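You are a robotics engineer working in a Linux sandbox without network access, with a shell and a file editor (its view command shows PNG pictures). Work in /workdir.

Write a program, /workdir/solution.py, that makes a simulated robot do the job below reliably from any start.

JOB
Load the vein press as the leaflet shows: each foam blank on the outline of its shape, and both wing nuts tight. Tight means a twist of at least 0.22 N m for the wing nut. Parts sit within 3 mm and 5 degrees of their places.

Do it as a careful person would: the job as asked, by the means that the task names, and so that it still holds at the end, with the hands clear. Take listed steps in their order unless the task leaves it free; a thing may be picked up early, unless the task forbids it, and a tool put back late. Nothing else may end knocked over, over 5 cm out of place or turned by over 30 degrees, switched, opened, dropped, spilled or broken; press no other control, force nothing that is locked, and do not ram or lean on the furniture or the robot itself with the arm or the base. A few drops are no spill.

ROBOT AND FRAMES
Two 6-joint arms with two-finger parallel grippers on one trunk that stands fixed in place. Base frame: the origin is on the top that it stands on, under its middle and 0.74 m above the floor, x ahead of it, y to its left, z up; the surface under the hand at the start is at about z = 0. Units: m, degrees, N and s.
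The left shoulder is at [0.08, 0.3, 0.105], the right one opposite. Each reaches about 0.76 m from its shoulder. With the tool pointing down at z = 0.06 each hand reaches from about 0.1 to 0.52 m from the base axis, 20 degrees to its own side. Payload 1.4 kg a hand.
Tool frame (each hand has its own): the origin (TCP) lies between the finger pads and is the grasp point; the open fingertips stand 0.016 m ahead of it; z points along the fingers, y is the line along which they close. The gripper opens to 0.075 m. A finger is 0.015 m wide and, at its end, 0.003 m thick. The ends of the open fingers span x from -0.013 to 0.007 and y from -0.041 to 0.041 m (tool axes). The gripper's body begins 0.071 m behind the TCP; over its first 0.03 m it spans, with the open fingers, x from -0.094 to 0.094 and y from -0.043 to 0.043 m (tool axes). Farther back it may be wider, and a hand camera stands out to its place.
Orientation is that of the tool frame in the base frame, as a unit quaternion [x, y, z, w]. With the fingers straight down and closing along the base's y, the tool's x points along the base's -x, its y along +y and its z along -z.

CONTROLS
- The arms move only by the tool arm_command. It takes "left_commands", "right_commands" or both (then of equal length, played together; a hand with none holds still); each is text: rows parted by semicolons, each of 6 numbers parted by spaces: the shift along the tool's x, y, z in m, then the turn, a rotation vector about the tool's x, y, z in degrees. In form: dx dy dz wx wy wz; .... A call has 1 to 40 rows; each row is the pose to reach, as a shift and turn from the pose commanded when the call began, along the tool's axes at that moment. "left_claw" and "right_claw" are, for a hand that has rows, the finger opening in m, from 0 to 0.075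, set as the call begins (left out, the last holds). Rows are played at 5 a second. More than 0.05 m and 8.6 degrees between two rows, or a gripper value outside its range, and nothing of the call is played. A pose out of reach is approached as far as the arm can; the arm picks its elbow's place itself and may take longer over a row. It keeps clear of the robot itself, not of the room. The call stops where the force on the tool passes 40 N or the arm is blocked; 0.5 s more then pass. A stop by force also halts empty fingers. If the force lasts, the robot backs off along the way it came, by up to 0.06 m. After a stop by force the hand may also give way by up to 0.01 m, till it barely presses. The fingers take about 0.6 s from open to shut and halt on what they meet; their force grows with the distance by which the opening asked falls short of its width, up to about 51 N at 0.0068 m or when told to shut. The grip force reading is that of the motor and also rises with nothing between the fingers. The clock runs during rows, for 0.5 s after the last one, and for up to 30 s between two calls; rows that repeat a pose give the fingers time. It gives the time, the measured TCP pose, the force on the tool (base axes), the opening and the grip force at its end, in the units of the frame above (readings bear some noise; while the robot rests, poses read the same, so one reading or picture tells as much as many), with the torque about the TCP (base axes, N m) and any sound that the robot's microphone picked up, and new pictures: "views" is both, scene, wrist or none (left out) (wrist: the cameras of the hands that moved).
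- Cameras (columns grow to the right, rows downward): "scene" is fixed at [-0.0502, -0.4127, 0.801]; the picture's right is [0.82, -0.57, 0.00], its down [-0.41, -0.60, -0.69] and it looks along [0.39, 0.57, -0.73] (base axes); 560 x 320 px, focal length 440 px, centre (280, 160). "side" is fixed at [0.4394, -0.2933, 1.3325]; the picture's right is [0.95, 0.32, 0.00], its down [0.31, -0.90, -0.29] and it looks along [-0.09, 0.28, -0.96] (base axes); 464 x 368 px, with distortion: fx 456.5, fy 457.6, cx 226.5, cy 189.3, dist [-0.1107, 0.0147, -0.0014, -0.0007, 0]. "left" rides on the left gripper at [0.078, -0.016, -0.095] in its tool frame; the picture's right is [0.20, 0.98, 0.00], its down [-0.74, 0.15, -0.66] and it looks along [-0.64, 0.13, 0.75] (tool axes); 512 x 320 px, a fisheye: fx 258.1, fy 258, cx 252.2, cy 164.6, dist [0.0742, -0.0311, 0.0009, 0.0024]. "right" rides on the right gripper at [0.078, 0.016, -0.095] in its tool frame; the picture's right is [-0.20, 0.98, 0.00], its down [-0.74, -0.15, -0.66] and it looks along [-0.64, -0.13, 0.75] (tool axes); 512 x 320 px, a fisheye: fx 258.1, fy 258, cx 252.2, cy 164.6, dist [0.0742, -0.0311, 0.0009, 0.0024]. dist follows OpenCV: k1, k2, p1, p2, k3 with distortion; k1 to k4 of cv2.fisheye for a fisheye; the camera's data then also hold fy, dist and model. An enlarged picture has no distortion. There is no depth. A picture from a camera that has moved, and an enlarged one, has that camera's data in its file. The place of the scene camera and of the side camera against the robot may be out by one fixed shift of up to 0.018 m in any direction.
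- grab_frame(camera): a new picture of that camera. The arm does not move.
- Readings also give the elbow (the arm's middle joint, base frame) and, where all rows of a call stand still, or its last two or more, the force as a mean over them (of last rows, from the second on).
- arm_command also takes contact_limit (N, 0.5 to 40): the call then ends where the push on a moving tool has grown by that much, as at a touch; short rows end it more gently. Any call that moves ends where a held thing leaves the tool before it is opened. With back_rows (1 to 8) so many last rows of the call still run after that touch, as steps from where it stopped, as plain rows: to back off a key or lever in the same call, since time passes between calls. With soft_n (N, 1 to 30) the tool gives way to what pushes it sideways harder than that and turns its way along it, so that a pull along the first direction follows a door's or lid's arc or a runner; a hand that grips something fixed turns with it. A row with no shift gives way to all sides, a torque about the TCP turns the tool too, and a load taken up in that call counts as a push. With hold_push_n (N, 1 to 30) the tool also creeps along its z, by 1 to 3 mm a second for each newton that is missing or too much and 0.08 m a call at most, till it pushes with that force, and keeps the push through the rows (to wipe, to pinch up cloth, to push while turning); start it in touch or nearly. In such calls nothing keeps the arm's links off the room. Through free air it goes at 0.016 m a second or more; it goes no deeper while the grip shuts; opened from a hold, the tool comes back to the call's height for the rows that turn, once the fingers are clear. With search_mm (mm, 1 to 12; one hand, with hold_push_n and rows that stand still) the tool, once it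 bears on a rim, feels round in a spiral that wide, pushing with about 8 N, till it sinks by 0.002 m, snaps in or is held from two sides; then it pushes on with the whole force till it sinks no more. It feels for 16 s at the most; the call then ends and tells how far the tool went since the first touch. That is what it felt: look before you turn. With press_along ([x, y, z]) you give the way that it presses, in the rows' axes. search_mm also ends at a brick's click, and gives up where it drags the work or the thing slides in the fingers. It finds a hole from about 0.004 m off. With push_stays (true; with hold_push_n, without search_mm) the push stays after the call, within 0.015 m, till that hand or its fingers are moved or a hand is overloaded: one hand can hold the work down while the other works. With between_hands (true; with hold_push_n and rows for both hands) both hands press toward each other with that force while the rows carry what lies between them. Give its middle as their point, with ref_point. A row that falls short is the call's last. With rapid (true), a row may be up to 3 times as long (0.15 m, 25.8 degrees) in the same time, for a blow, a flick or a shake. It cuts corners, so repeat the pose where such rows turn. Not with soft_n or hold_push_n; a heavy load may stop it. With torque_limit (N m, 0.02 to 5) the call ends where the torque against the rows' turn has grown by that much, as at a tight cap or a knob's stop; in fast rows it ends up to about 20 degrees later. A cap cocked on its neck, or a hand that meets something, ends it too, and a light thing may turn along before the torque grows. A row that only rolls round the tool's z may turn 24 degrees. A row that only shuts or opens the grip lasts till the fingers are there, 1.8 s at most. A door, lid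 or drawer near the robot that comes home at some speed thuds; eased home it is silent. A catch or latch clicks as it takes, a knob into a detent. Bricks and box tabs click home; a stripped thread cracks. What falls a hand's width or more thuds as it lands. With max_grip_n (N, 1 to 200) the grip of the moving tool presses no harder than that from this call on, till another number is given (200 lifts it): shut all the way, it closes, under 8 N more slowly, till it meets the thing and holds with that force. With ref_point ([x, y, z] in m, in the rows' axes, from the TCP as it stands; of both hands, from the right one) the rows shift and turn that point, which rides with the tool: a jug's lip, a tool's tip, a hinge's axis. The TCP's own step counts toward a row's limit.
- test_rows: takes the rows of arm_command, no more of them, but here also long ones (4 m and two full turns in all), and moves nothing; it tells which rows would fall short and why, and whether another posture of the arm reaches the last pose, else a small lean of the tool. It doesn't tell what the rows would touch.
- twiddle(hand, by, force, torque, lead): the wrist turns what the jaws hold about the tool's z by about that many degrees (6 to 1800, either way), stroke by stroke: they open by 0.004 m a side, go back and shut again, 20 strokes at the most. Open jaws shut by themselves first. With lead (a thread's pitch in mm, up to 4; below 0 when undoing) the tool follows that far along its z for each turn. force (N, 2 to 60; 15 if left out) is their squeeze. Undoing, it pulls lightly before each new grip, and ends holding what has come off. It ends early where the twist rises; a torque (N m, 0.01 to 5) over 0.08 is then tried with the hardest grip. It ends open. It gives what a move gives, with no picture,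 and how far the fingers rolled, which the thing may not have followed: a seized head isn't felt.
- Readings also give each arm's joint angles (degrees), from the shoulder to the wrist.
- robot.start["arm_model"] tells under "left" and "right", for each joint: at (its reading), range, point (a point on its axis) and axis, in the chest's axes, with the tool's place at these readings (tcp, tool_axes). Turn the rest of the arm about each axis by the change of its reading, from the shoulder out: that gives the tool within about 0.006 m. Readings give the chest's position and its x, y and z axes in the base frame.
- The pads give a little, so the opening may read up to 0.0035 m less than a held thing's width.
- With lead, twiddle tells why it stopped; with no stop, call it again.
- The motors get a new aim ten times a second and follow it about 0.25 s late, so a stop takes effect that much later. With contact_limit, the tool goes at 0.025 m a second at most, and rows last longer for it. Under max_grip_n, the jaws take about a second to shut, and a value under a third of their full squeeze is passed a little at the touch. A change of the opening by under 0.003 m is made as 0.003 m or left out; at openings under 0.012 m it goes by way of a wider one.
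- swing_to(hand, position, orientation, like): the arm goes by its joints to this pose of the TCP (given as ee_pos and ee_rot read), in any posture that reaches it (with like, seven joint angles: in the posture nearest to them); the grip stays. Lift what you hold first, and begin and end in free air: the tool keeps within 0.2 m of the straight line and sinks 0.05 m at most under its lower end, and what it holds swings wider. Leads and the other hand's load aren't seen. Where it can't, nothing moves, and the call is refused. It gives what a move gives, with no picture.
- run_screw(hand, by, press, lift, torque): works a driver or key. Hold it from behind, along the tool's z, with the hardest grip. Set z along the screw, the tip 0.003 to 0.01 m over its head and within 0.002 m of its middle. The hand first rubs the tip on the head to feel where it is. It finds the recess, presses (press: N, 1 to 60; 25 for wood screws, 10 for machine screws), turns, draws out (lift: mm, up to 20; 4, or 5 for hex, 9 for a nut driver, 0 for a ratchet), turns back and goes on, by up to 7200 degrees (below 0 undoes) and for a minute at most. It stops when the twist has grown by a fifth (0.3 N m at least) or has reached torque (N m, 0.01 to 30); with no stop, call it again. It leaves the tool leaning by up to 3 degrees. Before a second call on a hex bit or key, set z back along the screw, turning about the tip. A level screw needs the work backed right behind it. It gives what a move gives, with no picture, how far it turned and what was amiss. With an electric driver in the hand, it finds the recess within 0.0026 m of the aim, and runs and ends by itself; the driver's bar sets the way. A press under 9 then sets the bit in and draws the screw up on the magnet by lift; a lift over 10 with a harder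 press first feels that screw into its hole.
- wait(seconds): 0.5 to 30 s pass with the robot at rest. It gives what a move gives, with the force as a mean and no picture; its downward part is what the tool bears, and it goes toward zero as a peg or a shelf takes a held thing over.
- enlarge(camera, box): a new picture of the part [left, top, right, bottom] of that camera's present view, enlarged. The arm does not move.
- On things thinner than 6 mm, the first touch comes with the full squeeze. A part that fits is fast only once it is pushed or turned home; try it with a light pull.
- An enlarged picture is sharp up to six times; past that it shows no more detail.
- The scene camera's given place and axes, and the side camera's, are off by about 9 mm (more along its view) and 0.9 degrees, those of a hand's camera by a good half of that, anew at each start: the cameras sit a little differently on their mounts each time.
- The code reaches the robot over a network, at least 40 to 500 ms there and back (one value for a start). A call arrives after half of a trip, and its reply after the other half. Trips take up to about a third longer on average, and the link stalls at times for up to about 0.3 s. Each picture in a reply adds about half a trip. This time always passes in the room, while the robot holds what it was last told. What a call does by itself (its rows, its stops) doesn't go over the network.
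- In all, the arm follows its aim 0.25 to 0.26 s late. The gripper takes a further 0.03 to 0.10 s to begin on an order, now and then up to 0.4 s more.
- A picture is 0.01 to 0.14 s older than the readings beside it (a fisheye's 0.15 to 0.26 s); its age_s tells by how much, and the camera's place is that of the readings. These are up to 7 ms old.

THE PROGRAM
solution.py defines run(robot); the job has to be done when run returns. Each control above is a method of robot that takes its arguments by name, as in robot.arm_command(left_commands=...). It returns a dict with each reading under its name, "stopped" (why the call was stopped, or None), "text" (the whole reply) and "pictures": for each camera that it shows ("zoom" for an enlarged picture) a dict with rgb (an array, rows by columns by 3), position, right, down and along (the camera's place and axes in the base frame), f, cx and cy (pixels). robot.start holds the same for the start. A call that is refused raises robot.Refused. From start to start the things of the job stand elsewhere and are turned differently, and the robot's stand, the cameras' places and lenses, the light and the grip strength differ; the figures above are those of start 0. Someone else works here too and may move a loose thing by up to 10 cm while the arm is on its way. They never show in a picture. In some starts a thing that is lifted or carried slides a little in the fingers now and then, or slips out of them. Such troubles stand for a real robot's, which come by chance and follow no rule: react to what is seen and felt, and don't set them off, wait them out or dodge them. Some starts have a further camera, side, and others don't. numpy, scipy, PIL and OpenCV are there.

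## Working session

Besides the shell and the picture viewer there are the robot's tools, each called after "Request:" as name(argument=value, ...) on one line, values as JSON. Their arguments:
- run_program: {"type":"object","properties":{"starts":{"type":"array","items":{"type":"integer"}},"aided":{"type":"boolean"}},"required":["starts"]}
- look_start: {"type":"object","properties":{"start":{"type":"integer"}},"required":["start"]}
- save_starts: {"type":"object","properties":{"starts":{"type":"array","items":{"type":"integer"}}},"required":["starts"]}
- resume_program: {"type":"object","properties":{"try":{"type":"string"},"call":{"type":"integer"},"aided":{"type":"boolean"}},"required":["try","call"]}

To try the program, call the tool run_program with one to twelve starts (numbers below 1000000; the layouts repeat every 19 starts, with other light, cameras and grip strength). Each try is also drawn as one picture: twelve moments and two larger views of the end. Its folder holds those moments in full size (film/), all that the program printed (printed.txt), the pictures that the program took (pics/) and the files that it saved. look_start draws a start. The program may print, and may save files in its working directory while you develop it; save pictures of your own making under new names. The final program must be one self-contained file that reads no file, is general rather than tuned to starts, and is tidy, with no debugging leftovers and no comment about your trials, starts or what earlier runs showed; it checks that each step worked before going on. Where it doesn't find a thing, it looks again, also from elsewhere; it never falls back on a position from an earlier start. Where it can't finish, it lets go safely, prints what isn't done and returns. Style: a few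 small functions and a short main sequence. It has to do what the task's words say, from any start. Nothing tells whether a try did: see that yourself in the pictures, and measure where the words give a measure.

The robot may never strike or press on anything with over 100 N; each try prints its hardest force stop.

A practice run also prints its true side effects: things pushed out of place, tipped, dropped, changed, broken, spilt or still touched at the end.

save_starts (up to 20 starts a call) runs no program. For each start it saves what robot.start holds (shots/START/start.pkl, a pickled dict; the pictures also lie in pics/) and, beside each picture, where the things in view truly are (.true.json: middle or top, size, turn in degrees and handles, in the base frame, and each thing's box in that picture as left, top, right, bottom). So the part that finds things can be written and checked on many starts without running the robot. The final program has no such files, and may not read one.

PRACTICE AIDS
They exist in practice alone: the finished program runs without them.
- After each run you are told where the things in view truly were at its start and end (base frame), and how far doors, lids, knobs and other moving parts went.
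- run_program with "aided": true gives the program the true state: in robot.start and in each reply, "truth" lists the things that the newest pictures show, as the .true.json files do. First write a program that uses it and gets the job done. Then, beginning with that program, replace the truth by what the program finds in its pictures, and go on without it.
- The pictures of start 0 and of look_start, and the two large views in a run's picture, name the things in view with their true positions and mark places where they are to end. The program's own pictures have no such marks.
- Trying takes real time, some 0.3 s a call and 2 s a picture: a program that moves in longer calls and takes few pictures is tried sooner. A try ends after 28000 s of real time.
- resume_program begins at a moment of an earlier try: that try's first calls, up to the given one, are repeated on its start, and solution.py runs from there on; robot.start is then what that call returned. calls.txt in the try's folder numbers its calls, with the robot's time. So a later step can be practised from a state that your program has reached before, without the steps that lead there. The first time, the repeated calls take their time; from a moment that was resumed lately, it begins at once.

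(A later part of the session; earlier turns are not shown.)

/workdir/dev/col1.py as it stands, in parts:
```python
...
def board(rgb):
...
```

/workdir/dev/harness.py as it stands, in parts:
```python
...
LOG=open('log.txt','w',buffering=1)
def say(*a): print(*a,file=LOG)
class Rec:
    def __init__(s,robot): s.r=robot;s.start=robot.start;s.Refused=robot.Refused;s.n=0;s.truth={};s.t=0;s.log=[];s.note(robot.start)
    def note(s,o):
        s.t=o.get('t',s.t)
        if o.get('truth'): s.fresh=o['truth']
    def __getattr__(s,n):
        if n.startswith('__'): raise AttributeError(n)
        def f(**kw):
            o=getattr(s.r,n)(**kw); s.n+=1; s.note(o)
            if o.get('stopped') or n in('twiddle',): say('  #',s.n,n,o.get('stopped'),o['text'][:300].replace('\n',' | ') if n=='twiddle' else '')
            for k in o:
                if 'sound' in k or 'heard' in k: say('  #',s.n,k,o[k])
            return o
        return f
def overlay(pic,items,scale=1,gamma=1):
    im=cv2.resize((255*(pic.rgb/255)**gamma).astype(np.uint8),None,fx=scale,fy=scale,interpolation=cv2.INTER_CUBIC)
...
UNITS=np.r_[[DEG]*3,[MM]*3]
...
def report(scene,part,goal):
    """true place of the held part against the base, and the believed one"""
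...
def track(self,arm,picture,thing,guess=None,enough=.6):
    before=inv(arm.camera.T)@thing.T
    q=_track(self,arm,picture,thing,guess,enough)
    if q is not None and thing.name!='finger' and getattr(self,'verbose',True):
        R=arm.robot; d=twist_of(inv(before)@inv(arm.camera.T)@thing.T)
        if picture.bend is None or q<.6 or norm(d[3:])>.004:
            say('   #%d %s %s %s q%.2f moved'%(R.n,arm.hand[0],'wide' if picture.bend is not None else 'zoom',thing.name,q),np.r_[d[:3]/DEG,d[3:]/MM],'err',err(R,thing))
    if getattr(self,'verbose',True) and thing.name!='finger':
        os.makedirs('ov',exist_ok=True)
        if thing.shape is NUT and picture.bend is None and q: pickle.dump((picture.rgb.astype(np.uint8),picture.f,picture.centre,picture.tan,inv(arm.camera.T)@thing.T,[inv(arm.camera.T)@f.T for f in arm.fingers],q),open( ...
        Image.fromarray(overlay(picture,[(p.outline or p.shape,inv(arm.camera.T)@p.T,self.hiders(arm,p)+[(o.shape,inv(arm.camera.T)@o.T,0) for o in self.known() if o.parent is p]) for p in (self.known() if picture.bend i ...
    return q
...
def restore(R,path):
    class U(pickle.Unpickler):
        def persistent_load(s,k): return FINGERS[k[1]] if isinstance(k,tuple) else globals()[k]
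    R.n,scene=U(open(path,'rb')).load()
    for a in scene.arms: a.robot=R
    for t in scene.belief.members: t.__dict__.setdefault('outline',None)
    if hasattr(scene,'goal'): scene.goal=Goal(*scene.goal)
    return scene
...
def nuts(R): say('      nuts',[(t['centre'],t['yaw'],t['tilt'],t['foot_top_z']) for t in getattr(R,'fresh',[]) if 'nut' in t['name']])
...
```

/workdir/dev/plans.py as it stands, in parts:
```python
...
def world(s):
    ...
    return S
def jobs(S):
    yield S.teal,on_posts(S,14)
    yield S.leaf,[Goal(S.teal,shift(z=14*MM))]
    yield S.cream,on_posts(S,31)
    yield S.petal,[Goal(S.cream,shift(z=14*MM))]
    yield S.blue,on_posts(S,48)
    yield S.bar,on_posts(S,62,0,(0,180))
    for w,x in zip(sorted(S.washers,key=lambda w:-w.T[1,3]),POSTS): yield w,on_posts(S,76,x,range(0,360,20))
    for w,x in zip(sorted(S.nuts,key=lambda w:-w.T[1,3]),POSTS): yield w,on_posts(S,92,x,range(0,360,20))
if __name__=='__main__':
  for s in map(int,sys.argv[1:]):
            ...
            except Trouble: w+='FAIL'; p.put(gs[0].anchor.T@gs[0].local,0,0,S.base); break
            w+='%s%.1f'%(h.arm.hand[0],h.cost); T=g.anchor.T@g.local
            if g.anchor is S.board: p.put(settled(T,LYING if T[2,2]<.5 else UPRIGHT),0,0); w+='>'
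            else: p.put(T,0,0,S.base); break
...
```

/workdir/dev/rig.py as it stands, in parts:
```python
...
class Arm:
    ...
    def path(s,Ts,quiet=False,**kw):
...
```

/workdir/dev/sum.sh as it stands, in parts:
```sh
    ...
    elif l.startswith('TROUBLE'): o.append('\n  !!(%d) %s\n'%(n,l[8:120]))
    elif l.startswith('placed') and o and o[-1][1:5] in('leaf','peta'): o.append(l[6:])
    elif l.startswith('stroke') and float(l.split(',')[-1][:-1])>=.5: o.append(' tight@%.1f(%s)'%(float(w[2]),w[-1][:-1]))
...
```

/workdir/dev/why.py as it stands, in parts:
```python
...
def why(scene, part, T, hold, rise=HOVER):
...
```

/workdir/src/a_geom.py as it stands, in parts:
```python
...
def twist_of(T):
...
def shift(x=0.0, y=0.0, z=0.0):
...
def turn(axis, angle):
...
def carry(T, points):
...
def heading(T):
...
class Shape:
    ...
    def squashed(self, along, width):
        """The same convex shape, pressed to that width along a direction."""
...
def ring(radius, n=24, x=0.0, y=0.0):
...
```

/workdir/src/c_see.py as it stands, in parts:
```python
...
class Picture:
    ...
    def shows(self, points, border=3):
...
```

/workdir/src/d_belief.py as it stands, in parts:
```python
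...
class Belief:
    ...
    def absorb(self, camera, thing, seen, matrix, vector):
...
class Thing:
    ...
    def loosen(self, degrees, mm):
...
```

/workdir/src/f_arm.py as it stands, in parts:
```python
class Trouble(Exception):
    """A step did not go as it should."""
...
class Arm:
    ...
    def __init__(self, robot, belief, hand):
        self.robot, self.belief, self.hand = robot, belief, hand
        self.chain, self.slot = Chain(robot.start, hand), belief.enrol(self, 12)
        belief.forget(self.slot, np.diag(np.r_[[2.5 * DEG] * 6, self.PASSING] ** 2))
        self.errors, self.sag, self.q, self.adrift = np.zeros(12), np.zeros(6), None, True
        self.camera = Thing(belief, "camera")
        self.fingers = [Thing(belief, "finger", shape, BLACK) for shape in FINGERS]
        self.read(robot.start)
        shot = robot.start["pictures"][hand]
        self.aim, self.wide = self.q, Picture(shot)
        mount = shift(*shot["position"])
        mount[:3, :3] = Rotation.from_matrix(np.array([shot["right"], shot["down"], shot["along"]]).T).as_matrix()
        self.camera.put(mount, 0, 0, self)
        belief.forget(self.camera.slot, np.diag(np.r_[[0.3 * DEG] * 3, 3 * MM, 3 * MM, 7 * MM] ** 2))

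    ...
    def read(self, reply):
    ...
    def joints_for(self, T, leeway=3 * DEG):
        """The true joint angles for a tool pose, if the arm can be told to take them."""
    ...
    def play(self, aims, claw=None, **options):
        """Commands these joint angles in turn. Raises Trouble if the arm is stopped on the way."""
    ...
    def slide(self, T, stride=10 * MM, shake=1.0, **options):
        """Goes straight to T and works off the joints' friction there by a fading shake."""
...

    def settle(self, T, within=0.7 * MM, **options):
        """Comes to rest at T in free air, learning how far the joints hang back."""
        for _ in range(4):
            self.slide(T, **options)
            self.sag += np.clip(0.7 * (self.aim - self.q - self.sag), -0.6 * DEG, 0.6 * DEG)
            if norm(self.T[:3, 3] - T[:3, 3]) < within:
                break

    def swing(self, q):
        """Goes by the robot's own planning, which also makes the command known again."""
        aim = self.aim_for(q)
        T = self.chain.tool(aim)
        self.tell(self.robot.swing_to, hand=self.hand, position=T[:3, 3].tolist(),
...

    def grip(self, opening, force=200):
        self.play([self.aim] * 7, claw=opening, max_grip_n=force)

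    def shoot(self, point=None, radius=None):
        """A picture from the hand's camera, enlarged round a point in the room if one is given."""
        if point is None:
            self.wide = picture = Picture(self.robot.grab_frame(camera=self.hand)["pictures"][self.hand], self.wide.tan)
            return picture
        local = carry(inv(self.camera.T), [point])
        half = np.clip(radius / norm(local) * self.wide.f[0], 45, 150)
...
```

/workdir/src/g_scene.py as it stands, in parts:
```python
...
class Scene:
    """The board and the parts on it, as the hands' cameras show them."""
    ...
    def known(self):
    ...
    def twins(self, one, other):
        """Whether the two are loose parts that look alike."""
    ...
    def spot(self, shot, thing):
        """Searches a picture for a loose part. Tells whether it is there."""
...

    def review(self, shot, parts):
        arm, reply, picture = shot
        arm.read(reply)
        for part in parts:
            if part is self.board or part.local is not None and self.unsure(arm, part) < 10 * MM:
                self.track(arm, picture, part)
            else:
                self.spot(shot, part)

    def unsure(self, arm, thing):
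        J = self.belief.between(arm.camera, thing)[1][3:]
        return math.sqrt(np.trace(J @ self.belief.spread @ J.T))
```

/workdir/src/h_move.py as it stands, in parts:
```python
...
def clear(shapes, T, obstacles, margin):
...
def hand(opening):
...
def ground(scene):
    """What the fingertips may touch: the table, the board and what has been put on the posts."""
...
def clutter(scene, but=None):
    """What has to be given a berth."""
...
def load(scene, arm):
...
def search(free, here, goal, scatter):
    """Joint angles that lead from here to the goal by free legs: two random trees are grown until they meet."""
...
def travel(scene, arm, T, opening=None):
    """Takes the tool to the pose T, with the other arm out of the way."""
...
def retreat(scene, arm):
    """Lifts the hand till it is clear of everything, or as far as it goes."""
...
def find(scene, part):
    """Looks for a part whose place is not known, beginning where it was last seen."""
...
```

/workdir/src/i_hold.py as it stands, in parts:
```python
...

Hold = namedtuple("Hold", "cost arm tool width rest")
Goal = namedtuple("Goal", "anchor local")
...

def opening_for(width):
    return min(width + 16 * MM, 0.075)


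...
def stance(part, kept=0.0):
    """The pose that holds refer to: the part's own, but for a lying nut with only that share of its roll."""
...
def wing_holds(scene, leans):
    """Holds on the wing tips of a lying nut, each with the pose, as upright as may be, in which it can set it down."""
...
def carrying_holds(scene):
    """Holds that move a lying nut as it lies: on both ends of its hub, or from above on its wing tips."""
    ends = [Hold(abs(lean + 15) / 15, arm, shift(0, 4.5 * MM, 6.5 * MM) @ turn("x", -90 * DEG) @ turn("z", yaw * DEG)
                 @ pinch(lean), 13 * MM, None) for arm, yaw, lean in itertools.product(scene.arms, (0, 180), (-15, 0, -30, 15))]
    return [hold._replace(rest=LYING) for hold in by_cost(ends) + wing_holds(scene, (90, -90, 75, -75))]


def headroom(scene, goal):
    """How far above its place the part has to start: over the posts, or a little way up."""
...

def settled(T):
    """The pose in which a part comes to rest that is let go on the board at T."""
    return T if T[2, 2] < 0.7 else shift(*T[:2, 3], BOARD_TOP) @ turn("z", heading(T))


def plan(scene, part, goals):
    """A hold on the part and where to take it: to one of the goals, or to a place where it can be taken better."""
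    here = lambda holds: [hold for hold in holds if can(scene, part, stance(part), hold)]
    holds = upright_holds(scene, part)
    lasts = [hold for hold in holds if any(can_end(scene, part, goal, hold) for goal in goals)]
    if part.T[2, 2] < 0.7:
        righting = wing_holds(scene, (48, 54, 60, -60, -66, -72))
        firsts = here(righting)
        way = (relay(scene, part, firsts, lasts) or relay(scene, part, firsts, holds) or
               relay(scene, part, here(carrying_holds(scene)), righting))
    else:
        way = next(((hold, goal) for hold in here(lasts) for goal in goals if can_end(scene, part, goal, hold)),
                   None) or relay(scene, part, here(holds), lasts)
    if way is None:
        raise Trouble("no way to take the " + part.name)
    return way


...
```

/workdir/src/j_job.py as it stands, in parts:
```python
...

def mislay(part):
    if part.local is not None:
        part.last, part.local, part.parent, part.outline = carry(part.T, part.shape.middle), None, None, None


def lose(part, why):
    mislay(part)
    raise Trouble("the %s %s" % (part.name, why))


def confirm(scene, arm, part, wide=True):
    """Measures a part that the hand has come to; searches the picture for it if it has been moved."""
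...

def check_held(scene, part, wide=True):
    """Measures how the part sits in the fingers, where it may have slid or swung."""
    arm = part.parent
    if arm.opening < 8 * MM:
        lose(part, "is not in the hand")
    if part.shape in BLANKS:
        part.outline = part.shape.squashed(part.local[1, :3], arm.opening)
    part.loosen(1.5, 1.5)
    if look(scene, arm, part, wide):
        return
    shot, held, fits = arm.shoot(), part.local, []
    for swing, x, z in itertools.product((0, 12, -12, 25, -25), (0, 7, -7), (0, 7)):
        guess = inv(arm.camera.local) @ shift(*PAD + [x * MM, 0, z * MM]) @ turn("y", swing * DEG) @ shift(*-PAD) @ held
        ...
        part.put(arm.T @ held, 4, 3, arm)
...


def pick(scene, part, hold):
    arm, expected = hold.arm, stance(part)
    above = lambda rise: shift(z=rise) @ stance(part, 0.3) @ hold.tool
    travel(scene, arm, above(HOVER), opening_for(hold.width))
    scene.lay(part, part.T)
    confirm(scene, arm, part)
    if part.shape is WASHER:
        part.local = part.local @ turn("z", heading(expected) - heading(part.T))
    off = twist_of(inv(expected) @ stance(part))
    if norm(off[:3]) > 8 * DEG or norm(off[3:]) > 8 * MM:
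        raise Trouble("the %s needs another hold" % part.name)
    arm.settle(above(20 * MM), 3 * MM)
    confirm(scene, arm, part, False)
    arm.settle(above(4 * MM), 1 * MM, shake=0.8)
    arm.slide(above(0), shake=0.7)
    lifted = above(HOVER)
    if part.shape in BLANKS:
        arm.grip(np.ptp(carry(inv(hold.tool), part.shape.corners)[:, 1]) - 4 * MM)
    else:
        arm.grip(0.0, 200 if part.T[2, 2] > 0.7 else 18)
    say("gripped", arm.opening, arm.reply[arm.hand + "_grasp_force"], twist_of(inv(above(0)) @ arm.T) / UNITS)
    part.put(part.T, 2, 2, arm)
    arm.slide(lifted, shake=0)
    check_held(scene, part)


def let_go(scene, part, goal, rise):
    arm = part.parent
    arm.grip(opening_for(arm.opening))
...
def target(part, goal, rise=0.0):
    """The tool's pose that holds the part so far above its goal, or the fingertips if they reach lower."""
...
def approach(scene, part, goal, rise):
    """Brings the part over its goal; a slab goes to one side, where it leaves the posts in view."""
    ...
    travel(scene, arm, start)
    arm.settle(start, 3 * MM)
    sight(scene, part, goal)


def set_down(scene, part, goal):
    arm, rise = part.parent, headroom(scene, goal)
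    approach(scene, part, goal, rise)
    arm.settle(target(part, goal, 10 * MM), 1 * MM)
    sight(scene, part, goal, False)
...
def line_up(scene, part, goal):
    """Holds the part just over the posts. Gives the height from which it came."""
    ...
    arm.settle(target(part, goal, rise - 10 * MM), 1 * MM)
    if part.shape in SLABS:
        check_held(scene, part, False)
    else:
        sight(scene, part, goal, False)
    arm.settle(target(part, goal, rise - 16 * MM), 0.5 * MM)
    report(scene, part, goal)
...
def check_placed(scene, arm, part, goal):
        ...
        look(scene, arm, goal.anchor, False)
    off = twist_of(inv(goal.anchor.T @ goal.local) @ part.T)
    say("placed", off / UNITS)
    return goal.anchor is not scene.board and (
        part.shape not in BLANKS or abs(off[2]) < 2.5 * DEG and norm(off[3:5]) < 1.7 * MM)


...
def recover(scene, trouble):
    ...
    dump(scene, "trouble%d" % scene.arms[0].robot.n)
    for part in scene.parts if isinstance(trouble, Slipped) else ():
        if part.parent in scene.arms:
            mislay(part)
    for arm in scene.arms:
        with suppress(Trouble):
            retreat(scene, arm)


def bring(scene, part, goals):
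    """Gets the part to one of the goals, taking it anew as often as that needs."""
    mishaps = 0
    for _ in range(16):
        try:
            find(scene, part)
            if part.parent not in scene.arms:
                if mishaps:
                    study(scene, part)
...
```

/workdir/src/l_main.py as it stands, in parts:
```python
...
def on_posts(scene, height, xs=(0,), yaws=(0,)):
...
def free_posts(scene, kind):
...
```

View /tmp/v.png

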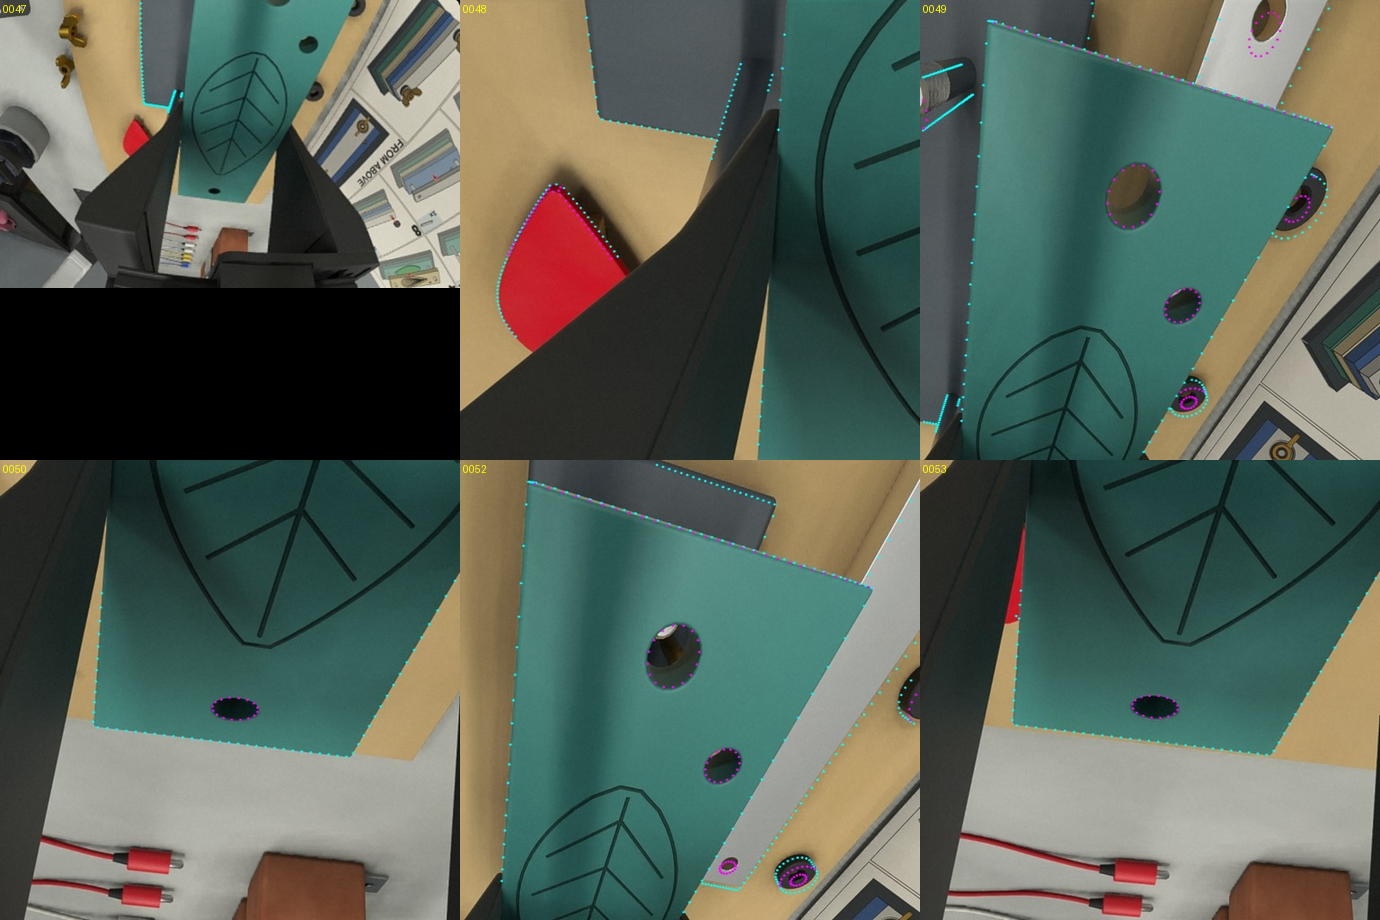

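```bash
cd /workdir; cat > dev/ed.py <<'EOF'
import glob,re
def sub(a,b):
    fs=[f for f in glob.glob('/workdir/src/*.py') if a in open(f).read()]
    assert len(fs)==1,(a,fs); s=open(fs[0]).read(); assert s.count(a)==1,(a,s.count(a)); open(fs[0],'w').write(s.replace(a,b))
def fn(name,new,indent=''):
    """replace a whole function"""
    pat=re.compile(r'^%sdef %s\(.*?(?=^%s(?:def |class |@)|^# ---|^\S|\Z)'%(indent,name,indent),re.S|re.M) if indent else re.compile(r'^def %s\(.*?\n(?=\S|\Z)'%name,re.S|re.M)
    fs=[f for f in glob.glob('/workdir/src/*.py') if re.search(r'^%sdef %s\('%(indent,name),open(f).read(),re.M)]
    assert len(fs)==1,(name,fs); s=open(fs[0]).read(); m=pat.search(s); old=m.group(0)
    tail=old[len(old.rstrip('\n')):]
    open(fs[0],'w').write(s[:m.start()]+(new.strip('\n')+tail if new.strip() else '')+s[m.end():])
EOF
cd dev; python3 - <<'EOF'
from ed import *
fn('grip','''
    def grip(self, opening, force=200):
        aim, rest, self.force = self.aim, self.q, force
        try:
            self.play([aim] * 7, claw=opening, max_grip_n=force)
        except Slipped:  # foam that gives way is taken for that, too
            self.aim = rest
            self.play([aim] * 5)
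''','    ')
sub("self.errors, self.sag, self.q, self.adrift = np.zeros(12), np.zeros(6), None, True","self.errors, self.sag, self.q, self.adrift, self.force = np.zeros(12), np.zeros(6), None, True, 200")
fn('settle','''
    def settle(self, T, within=0.7 * MM, **options):
        """Comes to rest at T in free air, learning how far the joints hang back."""
        trace = []
        for gain in (0.7, 0.7, 0.5, 0.4, 0.3, 0.3):
            self.slide(T, **options)
            self.sag += np.clip(gain * (self.aim - self.q - self.sag), -0.6 * DEG, 0.6 * DEG)
            trace.append(norm(self.T[:3, 3] - T[:3, 3]) / MM)
            if norm(self.T[:3, 3] - T[:3, 3]) < within:
                break
        say("      settle", within / MM, np.array(trace))
''','    ')
fn('review','''
    def review(self, shot, parts):
        arm, reply, picture = shot
        arm.read(reply)
        for part in parts:
            if part is self.board or part.local is not None and self.unsure(arm, part) < 10 * MM:
                self.track(arm, picture, part)
            else:
                self.spot(shot, part)
        for one, other in itertools.permutations(self.known(), 2):
            if self.twins(other, one) and one.local is not None and other.local is not None and other.parent is None:
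                if norm(carry(one.T, one.shape.middle) - carry(other.T, other.shape.middle)) < 10 * MM:
                    other.local = None
''','    ')
fn('look','''
def look(scene, arm, thing, wide=True, also=()):
    """Measures the thing anew from where the hand is, and others in the same pictures. Tells whether it was there."""
    fits, long = [], thing.shape.radius > 0.08
    if wide:
        fits.append(scene.track(arm, arm.shoot(), thing))
        for other in [scene.board] + scene.known():
            if other.parent is None and other is not thing:
                scene.track(arm, arm.wide, other)
    for x in POSTS if long else (0,):
        point = carry(thing.T, [x * MM, 0, (70 * MM if thing is scene.base else thing.shape.middle[2])])
        if arm.wide.shows(carry(inv(arm.camera.T), [point]), -110)[0]:
            picture = arm.shoot(point, 0.045 if long else thing.shape.radius + 8 * MM)
            fits.append(scene.track(arm, picture, thing))
            for other in also:
                scene.track(arm, picture, other)
    fits = [fit for fit in fits if fit is not None]
    return bool(fits) and np.median(fits) > 0.45 and max(fits) > 0.6
''')
fn('check_held','''
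def refit_held(scene, part):
    """Searches a picture for a part that has slid or swung in the fingers."""
    arm, held, fits = part.parent, part.local, []
    picture = arm.shoot()
    for swing, x, z in itertools.product((0, 12, -12, 25, -25), (0, 7, -7), (0, 7)):
        slid = shift(*PAD + [x * MM, 0, z * MM]) @ turn("y", swing * DEG) @ shift(*-PAD)
        fits.append(scene.fit(arm, picture, part, inv(arm.camera.local) @ slid @ held, 4, 3))
    quality, seen = max(fits, key=lambda fit: fit[0])
    part.put(arm.camera.T @ seen, 4, 3, arm)
    if quality > 0.5 and look(scene, arm, part, False):
        return True
    part.put(arm.T @ held, 4, 3, arm)
    return False


def check_held(scene, part, also=()):
    """Measures how the part sits in the fingers. Tells whether it shows there; it is lost if they can shut."""
    arm = part.parent
    if arm.opening > 8 * MM:
        if part.shape in BLANKS:
            part.outline = part.shape.squashed(part.local[1, :3], arm.opening)
        part.loosen(1.5, 1.5)
        if look(scene, arm, part, False, also) or refit_held(scene, part):
            return True
        arm.grip(0.0, arm.force)
    if arm.opening < 8 * MM:
        lose(part, "is not in the hand")
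    return False
''')
fn('pick','''
def pick(scene, part, hold):
    arm, expected = hold.arm, stance(part)
    above = lambda rise: shift(z=rise) @ stance(part, 0.3) @ hold.tool
    travel(scene, arm, above(HOVER), min(hold.width + hold.slack, 0.075))
    scene.lay(part, part.T)
    confirm(scene, arm, part)
    if part.shape is WASHER:
        part.local = part.local @ turn("z", heading(expected) - heading(part.T))
    off = twist_of(inv(expected) @ stance(part))
    if norm(off[:3]) > 8 * DEG or norm(off[3:]) > 8 * MM:
        raise Trouble("the %s needs another hold" % part.name)
    arm.settle(above(17 * MM), hold.slack / 5)
    confirm(scene, arm, part, False)
    arm.settle(above(4 * MM), 1 * MM, shake=0.8)
    arm.slide(above(0), shake=0.7)
    if arm.T[2, 3] - above(0)[2, 3] > 5 * MM:
        raise Trouble("the fingers do not get round the " + part.name)
    lifted, upright = above(HOVER), part.T[2, 2] > 0.7
    part.put(part.T, 2, 2, arm)
    if part.shape in BLANKS:
        arm.grip(np.ptp(carry(inv(hold.tool), part.shape.corners)[:, 1]) - 4 * MM, 6)
    else:
        arm.grip(0.0, 200 if upright else 18)
    say("gripped", arm.opening, arm.reply[arm.hand + "_grasp_force"], twist_of(inv(lifted) @ shift(z=HOVER) @ arm.T) / UNITS)
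    arm.slide(lifted, shake=0)
    check_held(scene, part)
''')
fn('sight','''
def sight(scene, part, goal):
    """Measures the held part and what it is to go on, from one place."""
    if goal.anchor is scene.board:
        check_held(scene, part)
        return
    look(scene, part.parent, goal.anchor, False)
    if not check_held(scene, part, [goal.anchor]):
        raise Trouble("the %s does not show in the fingers" % part.name)
''')
sub('''    arm.settle(start, 3 * MM)
    sight(scene, part, goal)
''','''    arm.settle(start, 3 * MM)
    if goal.anchor is scene.board:
        look(scene, arm, part)
    else:
        scene.base.loosen((0, 0, 0.2), (0.3, 0.3, 0))
        confirm(scene, arm, scene.base)
        check_held(scene, part, [goal.anchor])
''')
fn('set_down','''
def misplaced(part, goal):
    """How far the part is from its goal, seen from above; a turn counts by how far it moves the part's ends."""
    off = twist_of(inv(goal.anchor.T @ goal.local) @ part.T)
    return max(norm(off[3:5]), abs(off[2]) * part.shape.radius * 0.8)


def set_down(scene, part, goal):
    """Puts the part on the board, or a blank on its mould, where it is measured before it is let go."""
    arm, rise = part.parent, headroom(scene, goal)
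    approach(scene, part, goal, rise)
    arm.settle(target(part, goal, 10 * MM), 1.5 * MM)
    sight(scene, part, goal)
    for _ in range(4):
        arm.settle(target(part, goal, 2.5 * MM), 0.7 * MM, shake=0.8)
        arm.slide(target(part, goal), shake=0.5)
        if goal.anchor is scene.board:
            break
        sight(scene, part, goal)
        report(scene, part, goal)
        if misplaced(part, goal) < 0.9 * MM:
            break
    let_go(scene, part, goal, rise)
''')
sub('''    if part.shape in SLABS:
        check_held(scene, part, False)
    else:
        sight(scene, part, goal, False)
''','''    sight(scene, part, goal)
''')
fn('thread','''
def sinks(scene, part, goal, height, aside=(0, 0)):
    """Lowers the part to that height over its goal, and tells whether it got there."""
    arm = part.parent
    arm.slide(shift(*aside) @ target(part, goal, height), shake=0.7)
    say("down", round(height * 1e3), np.array(aside) / MM, twist_of(inv(target(part, goal, height)) @ arm.T) / UNITS, arm.reply[arm.hand + "_ft_force"])
    return arm.T[2, 3] - target(part, goal, max(height, 0))[2, 3] < 4 * MM


def thread(scene, part, goal):
    """Feels for the posts with the part, and lowers it over them a little at a time."""
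    rise = line_up(scene, part, goal)
    heights = [*np.arange(rise - 28 * MM, 4 * MM, -14 * MM), -1 * MM]
    asides = np.r_[[(0, 0)], ring(2 * MM, 6), ring(3.5 * MM, 9)]
    if not any(sinks(scene, part, goal, heights[0], aside) for aside in asides):
        raise Trouble("the %s does not find the posts" % part.name)
    felt = np.diag([0, 0, (part.shape in SLABS) / (0.4 * DEG), 1 / (0.5 * MM), 1 / (0.5 * MM), 0]) ** 2
    scene.belief.absorb(scene.base, part, shift(z=heights[0]) @ goal.local, felt, np.zeros(6))
    if not all(sinks(scene, part, goal, height) for height in heights[1:]):
        raise Trouble("the %s does not go down" % part.name)
    report(scene, part, goal)
    let_go(scene, part, goal, rise)
''')
sub('''    off = twist_of(inv(goal.anchor.T @ goal.local) @ part.T)
    say("placed", off / UNITS)
    return goal.anchor is not scene.board and (
        part.shape not in BLANKS or abs(off[2]) < 2.5 * DEG and norm(off[3:5]) < 1.7 * MM)
''','''    say("placed", twist_of(inv(goal.anchor.T @ goal.local) @ part.T) / UNITS)
    return goal.anchor is not scene.board and (part.shape not in BLANKS or misplaced(part, goal) < 2 * MM)
''')
sub('''    for part in scene.parts if isinstance(trouble, Slipped) else ():
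        if part.parent in scene.arms:
            mislay(part)
    for arm in scene.arms:
        with suppress(Trouble):
            retreat(scene, arm)
''','''    for arm in scene.arms:
        with suppress(Trouble):
            retreat(scene, arm)
    for part in scene.parts:
        with suppress(Trouble):
            if part.parent in scene.arms:
                check_held(scene, part)
''')
sub('''def mislay(part):
    if part.local is not None:
        part.last, part.local, part.parent, part.outline = carry(part.T, part.shape.middle), None, None, None


def lose(part, why):
    mislay(part)
''','''def lose(part, why):
    part.last, part.local, part.parent, part.outline = carry(part.T, part.shape.middle), None, None, None
''')
sub('''        try:
            find(scene, part)
            if part.parent''','''        find(scene, part)
        try:
            if part.parent''')
sub('Hold = namedtuple("Hold", "cost arm tool width rest")','SLACK = 16 * MM\nHold = namedtuple("Hold", "cost arm tool width rest slack", defaults=[SLACK])')
fn('opening_for','''
def opening_for(width, slack=SLACK):
    return min(width + slack, 0.075)
''')
sub("min(hold.width + hold.slack, 0.075))","opening_for(hold.width, hold.slack))")
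fn('can','''
def can(scene, part, T, hold, rise=HOVER, slack=SLACK):
    """Whether the hand can have the part at T in this hold, and above it."""
    tool, shapes = T @ hold.tool, hand(opening_for(hold.width, slack))
    if any(hold.arm.joints_for(shift(z=z) @ tool, 4 * DEG) is None for z in (0, rise)):
        return False
    below = [(shape, at) for shape, at in ground(scene) if shape is not part.shape or norm(at - part.T) > 0]
    around = clutter(scene, part)
    return (clear(shapes[:2] + hand(hold.width)[:2], tool, below, -0.7 * MM)
            and clear(shapes[:2], tool, around, min(2.5 * MM, slack / 4))
            and clear(shapes[2:], tool, below + [(part.shape, T)], 7 * MM) and clear(shapes[2:], tool, around, 14 * MM))


def possible(scene, part, holds):
    """Those holds in which the part can be taken where it lies; in a tight spot the fingers open less."""
    for slack in (SLACK, 9 * MM, 5 * MM):
        found = [hold._replace(slack=slack) for hold in holds if can(scene, part, stance(part), hold, HOVER, slack)]
        if found:
            return found
    return []
''')
sub('''    here = lambda holds: [hold for hold in holds if can(scene, part, stance(part), hold)]
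''','''    here = lambda holds: possible(scene, part, holds)
''')
EOF
python3 - <<'EOF'
s=open('/workdir/dev/harness.py').read()
s=s.replace("""        if o.get('truth'): s.fresh=o['truth']
""","""        if o.get('truth'):
            s.fresh=o['truth']; held=[p.name.split()[0] for p in getattr(s,'parts',[]) if isinstance(p.parent,Arm)]
            for t in s.fresh:
                if 'yaw' not in t: continue
                L=s.truth.setdefault(t['name'],[]); c=np.array(t['centre']); two='nut' in t['name'] or 'washer' in t['name'] or 'plug' in t['name'] or 'pot' in t['name']
                d=[norm(c-x) for x in L]
                if not L or (two and min(d)>.004 and len(L)<2): L.append(c); continue
                k=int(np.argmin(d))
                if d[k]>.004 and not any(h in t['name'] for h in held) and 'plug' not in t['name']: say('MOVED #%d'%s.n,t['name'],L[k]*1e3,'->',c*1e3,t['yaw'],t['tilt'])
                L[k]=c
""")
s=s.replace("def say(*a): print(*a,file=LOG)","""NT=[0]
def say(*a):
    print(*a,file=LOG)
    if a[0] is not None and isinstance(a[0],str) and a[0]=='TROUBLE':
        NT[0]+=1
        if NT[0]>12: raise RuntimeError('too many troubles')
_init=Scene.__init__
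def init(self,robot):
    _init(self,robot); robot.parts=self.parts
Scene.__init__=init""")
s=s.replace("    for t in scene.belief.members: t.__dict__.setdefault('outline',None)\n","    R.parts=scene.parts\n    for a in scene.arms: a.__dict__.setdefault('force',200)\n")
s=s.replace("        if picture.bend is None or q<.6 or norm(d[3:])>.004:","        if picture.bend is None or (q<.6 and thing is not self.board) or norm(d[3:])>.004:")
s=s.replace("    if getattr(self,'verbose',True) and thing.name!='finger':\n        os.makedirs","    if getattr(self,'verbose',True) and thing.name!='finger' and (picture.bend is None or not os.path.exists('ov/%04d.jpg'%arm.robot.n)):\n        os.makedirs")
s=s.replace("for p in (self.known() if picture.bend is None else [thing])]","for p in self.known()]")
open('/workdir/dev/harness.py','w').write(s)
s=open('/workdir/dev/sum.sh').read()
s=s.replace("    elif l.startswith('placed')","    elif l.startswith('MOVED'): o.append(' <%s>'%re.sub(' +',' ',l[6:]))\n    elif l.startswith('down') and '[0. 0.]' not in l: o.append('~')\n    elif l.startswith('placed')")
open('/workdir/dev/sum.sh','w').write(s)
s=open('/workdir/dev/plans.py').read()
a=s.index('def jobs'); b=s.index("if __name__")
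s=s[:a]+'''def jobs(S):
    yield S.teal,on_posts(S,14)
    yield S.leaf,[Goal(S.teal,shift(z=14*MM))]
    yield S.cream,on_posts(S,31)
    yield S.petal,[Goal(S.cream,shift(z=14*MM))]
    yield S.blue,on_posts(S,48)
    yield S.bar,on_posts(S,62,(0,),(0,180))
    for w in S.washers: yield w,on_posts(S,76,free_posts(S,S.washers),range(0,360,20))
    for w in S.nuts: yield w,on_posts(S,92.3,free_posts(S,S.nuts),range(0,360,10))
'''+s[b:]
s=s.replace("settled(T,LYING if T[2,2]<.5 else UPRIGHT)","settled(T)").replace("w+='%s%.1f'%(h.arm.hand[0],h.cost)","w+='%s%.0f%s'%(h.arm.hand[0],h.cost,'' if h.slack==SLACK else 's%d'%(h.slack*1e3))")
open('/workdir/dev/plans.py','w').write(s)
EOF
cd /workdir/dev; (python3 plans.py 0 1 2 3 4 5 6 7 8 9 > /tmp/p1 2>&1 &) ; timeout 570 python3 plans.py 10 11 12 13 14 15 16 17 18 > /tmp/p2 2>&1; cat /tmp/p1 /tmp/p2
```

```text
0 teal:l1 leaf:l2 crea:l0 peta:l1 blue:l0 clam:l0 wash:l2 wash:l0 wing:r0>r4>l0 wing:r1>l3>l0 7s
1 teal:l1 leaf:l2 crea:l0 peta:l1 blue:l2 clam:l0 wash:r2 wash:l0 wing:r4>l0 wing:r4>l0 6s
2 teal:l1 leaf:l0 crea:l0 peta:l0 blue:l0 clam:l0 wash:l0 wash:l2 wing:r2>l0 wing:r0>r2>l0 5s
3 teal:l1 leaf:l1 crea:l0 peta:l1 blue:l0 clam:l0 wash:l0 wash:l0 wing:FAIL wing:r4>l0 6s
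4 teal:l1 leaf:l0 crea:l0 peta:l0 blue:l0 clam:l0 wash:l2 wash:l2 wing:r2>l0 wing:l2>l0 5s
5 teal:l1 leaf:l2 crea:l0 peta:l1 blue:l0 clam:l0 wash:l0 wash:r2 wing:r0s5>l3>l0 wing:r0>r4>l0 7s
6 teal:l1 leaf:l0 crea:l0 peta:l0 blue:l0 clam:l0 wash:l0 wash:l0 wing:l2>l0 wing:r0>r2>l0 6s
7 teal:l1 leaf:l0 crea:l0 peta:l0 blue:l0 clam:l0 wash:l0 wash:l0 wing:r0s9>l0 wing:l4>l1 6s
10 teal:l1 leaf:l2 crea:l0 peta:l1 blue:l0 clam:l0 wash:l2 wash:r2 wing:r2>l0 wing:l3>l0 6s
11 teal:l1 leaf:l2 crea:l0 peta:l1 blue:l2 clam:l0 wash:l0 wash:l0 wing:r0>l4>l0 wing:l3>l0 7s
12 teal:l1 leaf:l0 crea:l0 peta:l0 blue:l0 clam:l0 wash:l0 wash:l0 wing:r1>l2>l0 wing:l2>l0 5s
13 teal:l1 leaf:r2 crea:l1 peta:r1 blue:l1 clam:l2 wash:r0 wash:l0 wing:r2>r0 wing:r4>l0 6s
14 teal:l1 leaf:l2 crea:l0 peta:l1 blue:l0 clam:l0 wash:l0 wash:l2 wing:r0>r4>l0 wing:r0>r4>l0 6s
15 teal:l1 leaf:l0 crea:l0 peta:l0 blue:l0 clam:l0 wash:l0 wash:l2 wing:l2>l0 wing:r4>l0 5s
16 teal:l1 leaf:l0 crea:l0 peta:l0 blue:l0 clam:l0 wash:l0 wash:l2 wing:l4>l0 wing:r2>l0 5s
17 teal:l1 leaf:l2 crea:l0 peta:l1 blue:l0 clam:l0 wash:r2 wash:l0 wing:r2>l0 wing:r1>l3>l0 6s
18 teal:l1 leaf:l1>l4 crea:l0 peta:r5 blue:l0 clam:l0 wash:l0 wash:l3 wing:r2>l0 wing:l0>r2>l0 5s
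```

```bash
cd /workdir/dev; cat /tmp/p1 | tail -2; cat > d2.py <<'EOF'
from plans import *
for s in (3,5):
  S=world(s)
  B=min(S.nuts,key=lambda n:n.T[2,3]) if s==3 else S.nuts[0]
  print(s,twist_of(B.T)/UNITS, S.board.T[:3,3]*1e3,'gap to board',gap(NUT,B.T,BOARD,S.board.T)*1e3, 'table', carry(B.T,NUT.corners)[:,2].min()*1e3)
  for h in wing_holds(S,(48,54,60,-60,-66,-72))+carrying_holds(S):
    w=why(S,B,stance(B),h)
    if w!='far' and (s==3 or w[0]=='g'): print(h.arm.hand,round(h.cost,1),twist_of(h.tool)/UNITS,w)
EOF
python3 d2.py; python3 - <<'EOF'
import json,glob
for s in range(19):
    th={}
    for f in glob.glob(f'/workdir/shots/{s}/pics/*.true.json'):
        for t in json.load(open(f))['things']: th[(t['name'],tuple(t['centre']))]=t
    b=[t for t in th.values() if 'board' in t['name']][0]
    print(s,b['centre'][:2],[(t['centre'],t['yaw'],t['tilt']) for t in th.values() if 'nut' in t['name'] and t['centre'][2]<.016])
EOF
```

```text
8 teal:l1 leaf:l0 crea:l0 peta:l0 blue:l0 clam:l0 wash:l0 wash:l0 wing:r0>r2>l0 wing:r0>r2>l0 6s
9 teal:l1 leaf:l2 crea:l0 peta:l1 blue:l0 clam:l0 wash:l0 wash:r2 wing:r0>r4>l0 wing:r0>l3>l0 7s
3 [ 90.8  -3.2  23.5 136.3  -2.3   8.5] [300. 150.   0.] gap to board 0.4924309346603917 table 0.005177970337687243
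left 1.5 [ 90.7  90.7 -52.4  -0.    7.4  23.5] lim[76. 58. 55. 97. 90. -1.]
left 1.7 [ 98.9 -98.9  44.    0.    8.1  24.5] lim[ 76.  49.  68. 106.  91. 179.]
right 1.5 [ 90.7  90.7 -52.4  -0.    7.4  23.5] lim[ 55. -12. 154.  17.  68. 136.]
right 1.7 [ 98.9 -98.9  44.    0.    8.1  24.5] gr-4.3 cl11.9 palm23.1 wrist8.4
left 2.5 [ 86.6  86.6 -56.2  -0.    7.7  21.9] lim[76. 51. 65. 88. 90. -1.]
left 2.7 [ 94.8 -94.8  48.3   0.    8.6  22.7] lim[ 76.  42.  77.  97.  91. 179.]
right 2.5 [ 86.6  86.6 -56.2  -0.    7.7  21.9] lim[ 58. -11. 149.  24.  73. 138.]
right 2.7 [ 94.8 -94.8  48.3   0.    8.6  22.7] gr-4.2 cl14.2 palm27.6 wrist17.4
left 3.5 [ 82.3  82.3 -59.8  -0.    8.   20.1] lim[76. 42. 67. 89. 90. -1.]
left 3.7 [ 90.7 -90.7  52.4   0.    8.9  20.9] lim[ 76.  35.  85.  89.  90. 179.]
right 3.5 [ 82.3  82.3 -59.8  -0.    8.   20.1] lim[ 61.  -8. 144.  31.  78. 140.]
right 3.7 [ 90.7 -90.7  52.4   0.    8.9  20.9] gr-4.1 cl14.0 palm30.5 wrist16.2
left 0.0 [ -15.7  119.3 -119.3   -1.7   16.5    6.5] gr2.2 cl31.8 palm31.0 wrist-43.8
left 0.0 [ 89.4 -11.8 -11.8   1.7  16.5   6.5] gr3.3 cl6.6 palm3.4 wrist2.0
right 0.0 [ -15.7  119.3 -119.3   -1.7   16.5    6.5] gr2.2 cl31.8 palm31.0 wrist-43.8
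right 0.0 [ 89.4 -11.8 -11.8   1.7  16.5   6.5] lim[  75.   13.  113.   62.   77. -119.]
left 1.0 [  -0.   127.3 -127.3    1.5   16.5    6.5] gr2.3 cl23.6 palm37.0 wrist-22.2
left 1.0 [ -29.6  110.4 -110.4   -4.7   15.6    6.5] gr3.3 cl34.9 palm15.1 wrist-46.6
left 1.0 [90.  -0.   0.  -1.5 16.5  6.5] gr2.9 cl-12.7 palm-18.0 wrist-35.3
left 1.0 [ 87.8 -23.5 -23.5   4.7  15.6   6.5] gr3.6 cl8.4 palm28.9 wrist10.3
right 1.0 [  -0.   127.3 -127.3    1.5   16.5    6.5] gr2.3 cl23.6 palm37.0 wrist-22.2
right 1.0 [ -29.6  110.4 -110.4   -4.7   15.6    6.5] gr3.3 cl34.9 palm15.1 wrist-46.6
right 1.0 [90.  -0.   0.  -1.5 16.5  6.5] gr2.9 cl-12.7 palm-18.0 wrist-35.3
right 1.0 [ 87.8 -23.5 -23.5   4.7  15.6   6.5] lim[  67.   21.  103.   74.   66. -130.]
left 2.0 [ -15.7 -119.3  119.3    4.6   15.7    6.5] gr1.4 cl14.3 palm29.7 wrist13.3
left 2.0 [89.4 11.8 11.8 -4.6 15.7  6.5] gr2.2 cl-29.2 palm-41.0 wrist-50.0
right 2.0 [ -15.7 -119.3  119.3    4.6   15.7    6.5] gr1.4 cl14.3 palm29.7 wrist13.3
right 2.0 [89.4 11.8 11.8 -4.6 15.7  6.5] gr2.2 cl-29.2 palm-41.0 wrist-50.0
left 4.0 [ 80.2  80.2 -61.5  -0.    8.   19.3] lim[76. 39. 72. 85. 90. -1.]
right 4.0 [ 80.2  80.2 -61.5  -0.    8.   19.3] lim[ 63.  -7. 141.  34.  80. 141.]
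left 6.2 [ 80.2 -80.2  61.5   0.    8.8  16.4] lim[ 76.  21. 104.  70.  90. 179.]
left 6.5 [ 69.3  69.3 -69.3  -0.    7.5  15. ] gr-4.2 cl14.8 palm40.0 wrist18.9
right 6.2 [ 80.2 -80.2  61.5   0.    8.8  16.4] gr-4.4 cl10.1 palm24.3 wrist5.5
right 6.5 [ 69.3  69.3 -69.3  -0.    7.5  15. ] lim[ 70.   2. 128.  50.  90. 147.]
left 8.7 [ 69.3 -69.3  69.3   0.    7.5  23. ] lim[ 76.   9. 120.  51.  90. 179.]
right 8.7 [ 69.3 -69.3  69.3   0.    7.5  23. ] gr-4.2 cl10.7 palm23.1 wrist-1.2
5 [  57.9  100.3  112.8  424.8 -235.8    8.5] [350. 100.   0.] gap to board 0.07315964977860565 table 0.005177970337687243
right 0.0 [ 89.4 -11.8 -11.8   1.7  16.5   6.5] gr-1.3 cl10.7 palm33.7 wrist34.3
right 1.0 [90.  -0.   0.  -1.5 16.5  6.5] gr0.0 cl4.5 palm9.5 wrist13.0
right 1.0 [ 87.8 -23.5 -23.5   4.7  15.6   6.5] gr-2.2 cl17.4 palm36.0 wrist35.0
right 6.5 [ 69.3  69.3 -69.3  -0.    7.5  15. ] gr-4.2 cl-3.0 palm3.6 wrist22.3
0 [0.35, 0.1] [([0.192, 0.04, 0.008], 115.0, 90)]
1 [0.35, 0.1] []
2 [0.35, 0.2] [([0.353, -0.132, 0.008], 92.0, 90)]
3 [0.3, 0.15] [([0.139, -0.014, 0.008], 13.0, 90)]
4 [0.35, 0.2] []
5 [0.35, 0.1] [([0.433, -0.227, 0.008], 137.0, 89), ([0.191, -0.121, 0.008], 53.0, 90)]
6 [0.3, 0.2] []
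7 [0.3, 0.15] [([0.389, -0.188, 0.012], 180.0, 0)]
8 [0.3, 0.2] []
9 [0.35, 0.1] [([0.189, -0.176, 0.008], 15.0, 90)]
10 [0.35, 0.1] []
11 [0.35, 0.1] []
12 [0.35, 0.25] [([0.187, -0.049, 0.008], -30.0, 90)]
13 [0.35, 0.0] []
14 [0.35, 0.1] [([0.238, -0.228, 0.008], 93.0, 90)]
15 [0.35, 0.2] []
16 [0.35, 0.2] []
17 [0.35, 0.1] []
18 [0.35, 0.1] [([0.189, 0.072, 0.008], -9.0, 90)]
```

```bash
cd /workdir/dev; python3 - <<'EOF'
from ed import *
sub('''            and clear(shapes[2:], tool, below + [(part.shape, T)], 7 * MM) and clear(shapes[2:], tool, around, 14 * MM))''','''            and clear(shapes[2:], tool, below + [(part.shape, T)], 7 * MM)
            and clear(shapes[2:], tool, around, min(14 * MM, slack + 2 * MM)))''')
sub("itertools.product(scene.arms, (0, 180), (-15, 0, -30, 15))]","itertools.product(scene.arms, (0, 180), (-15, 0, -30, 15, 30, -42))]")
EOF
python3 plans.py 3 5
```

```text
3 teal:l1 leaf:l1 crea:l0 peta:l1 blue:l0 clam:l0 wash:l0 wash:l0 wing:l2s9>l4>l1 wing:r4>l0 6s
5 teal:l1 leaf:l2 crea:l0 peta:l1 blue:l0 clam:l0 wash:l0 wash:r2 wing:r1s5>r4>l0 wing:r0>r4>l0 6s
```

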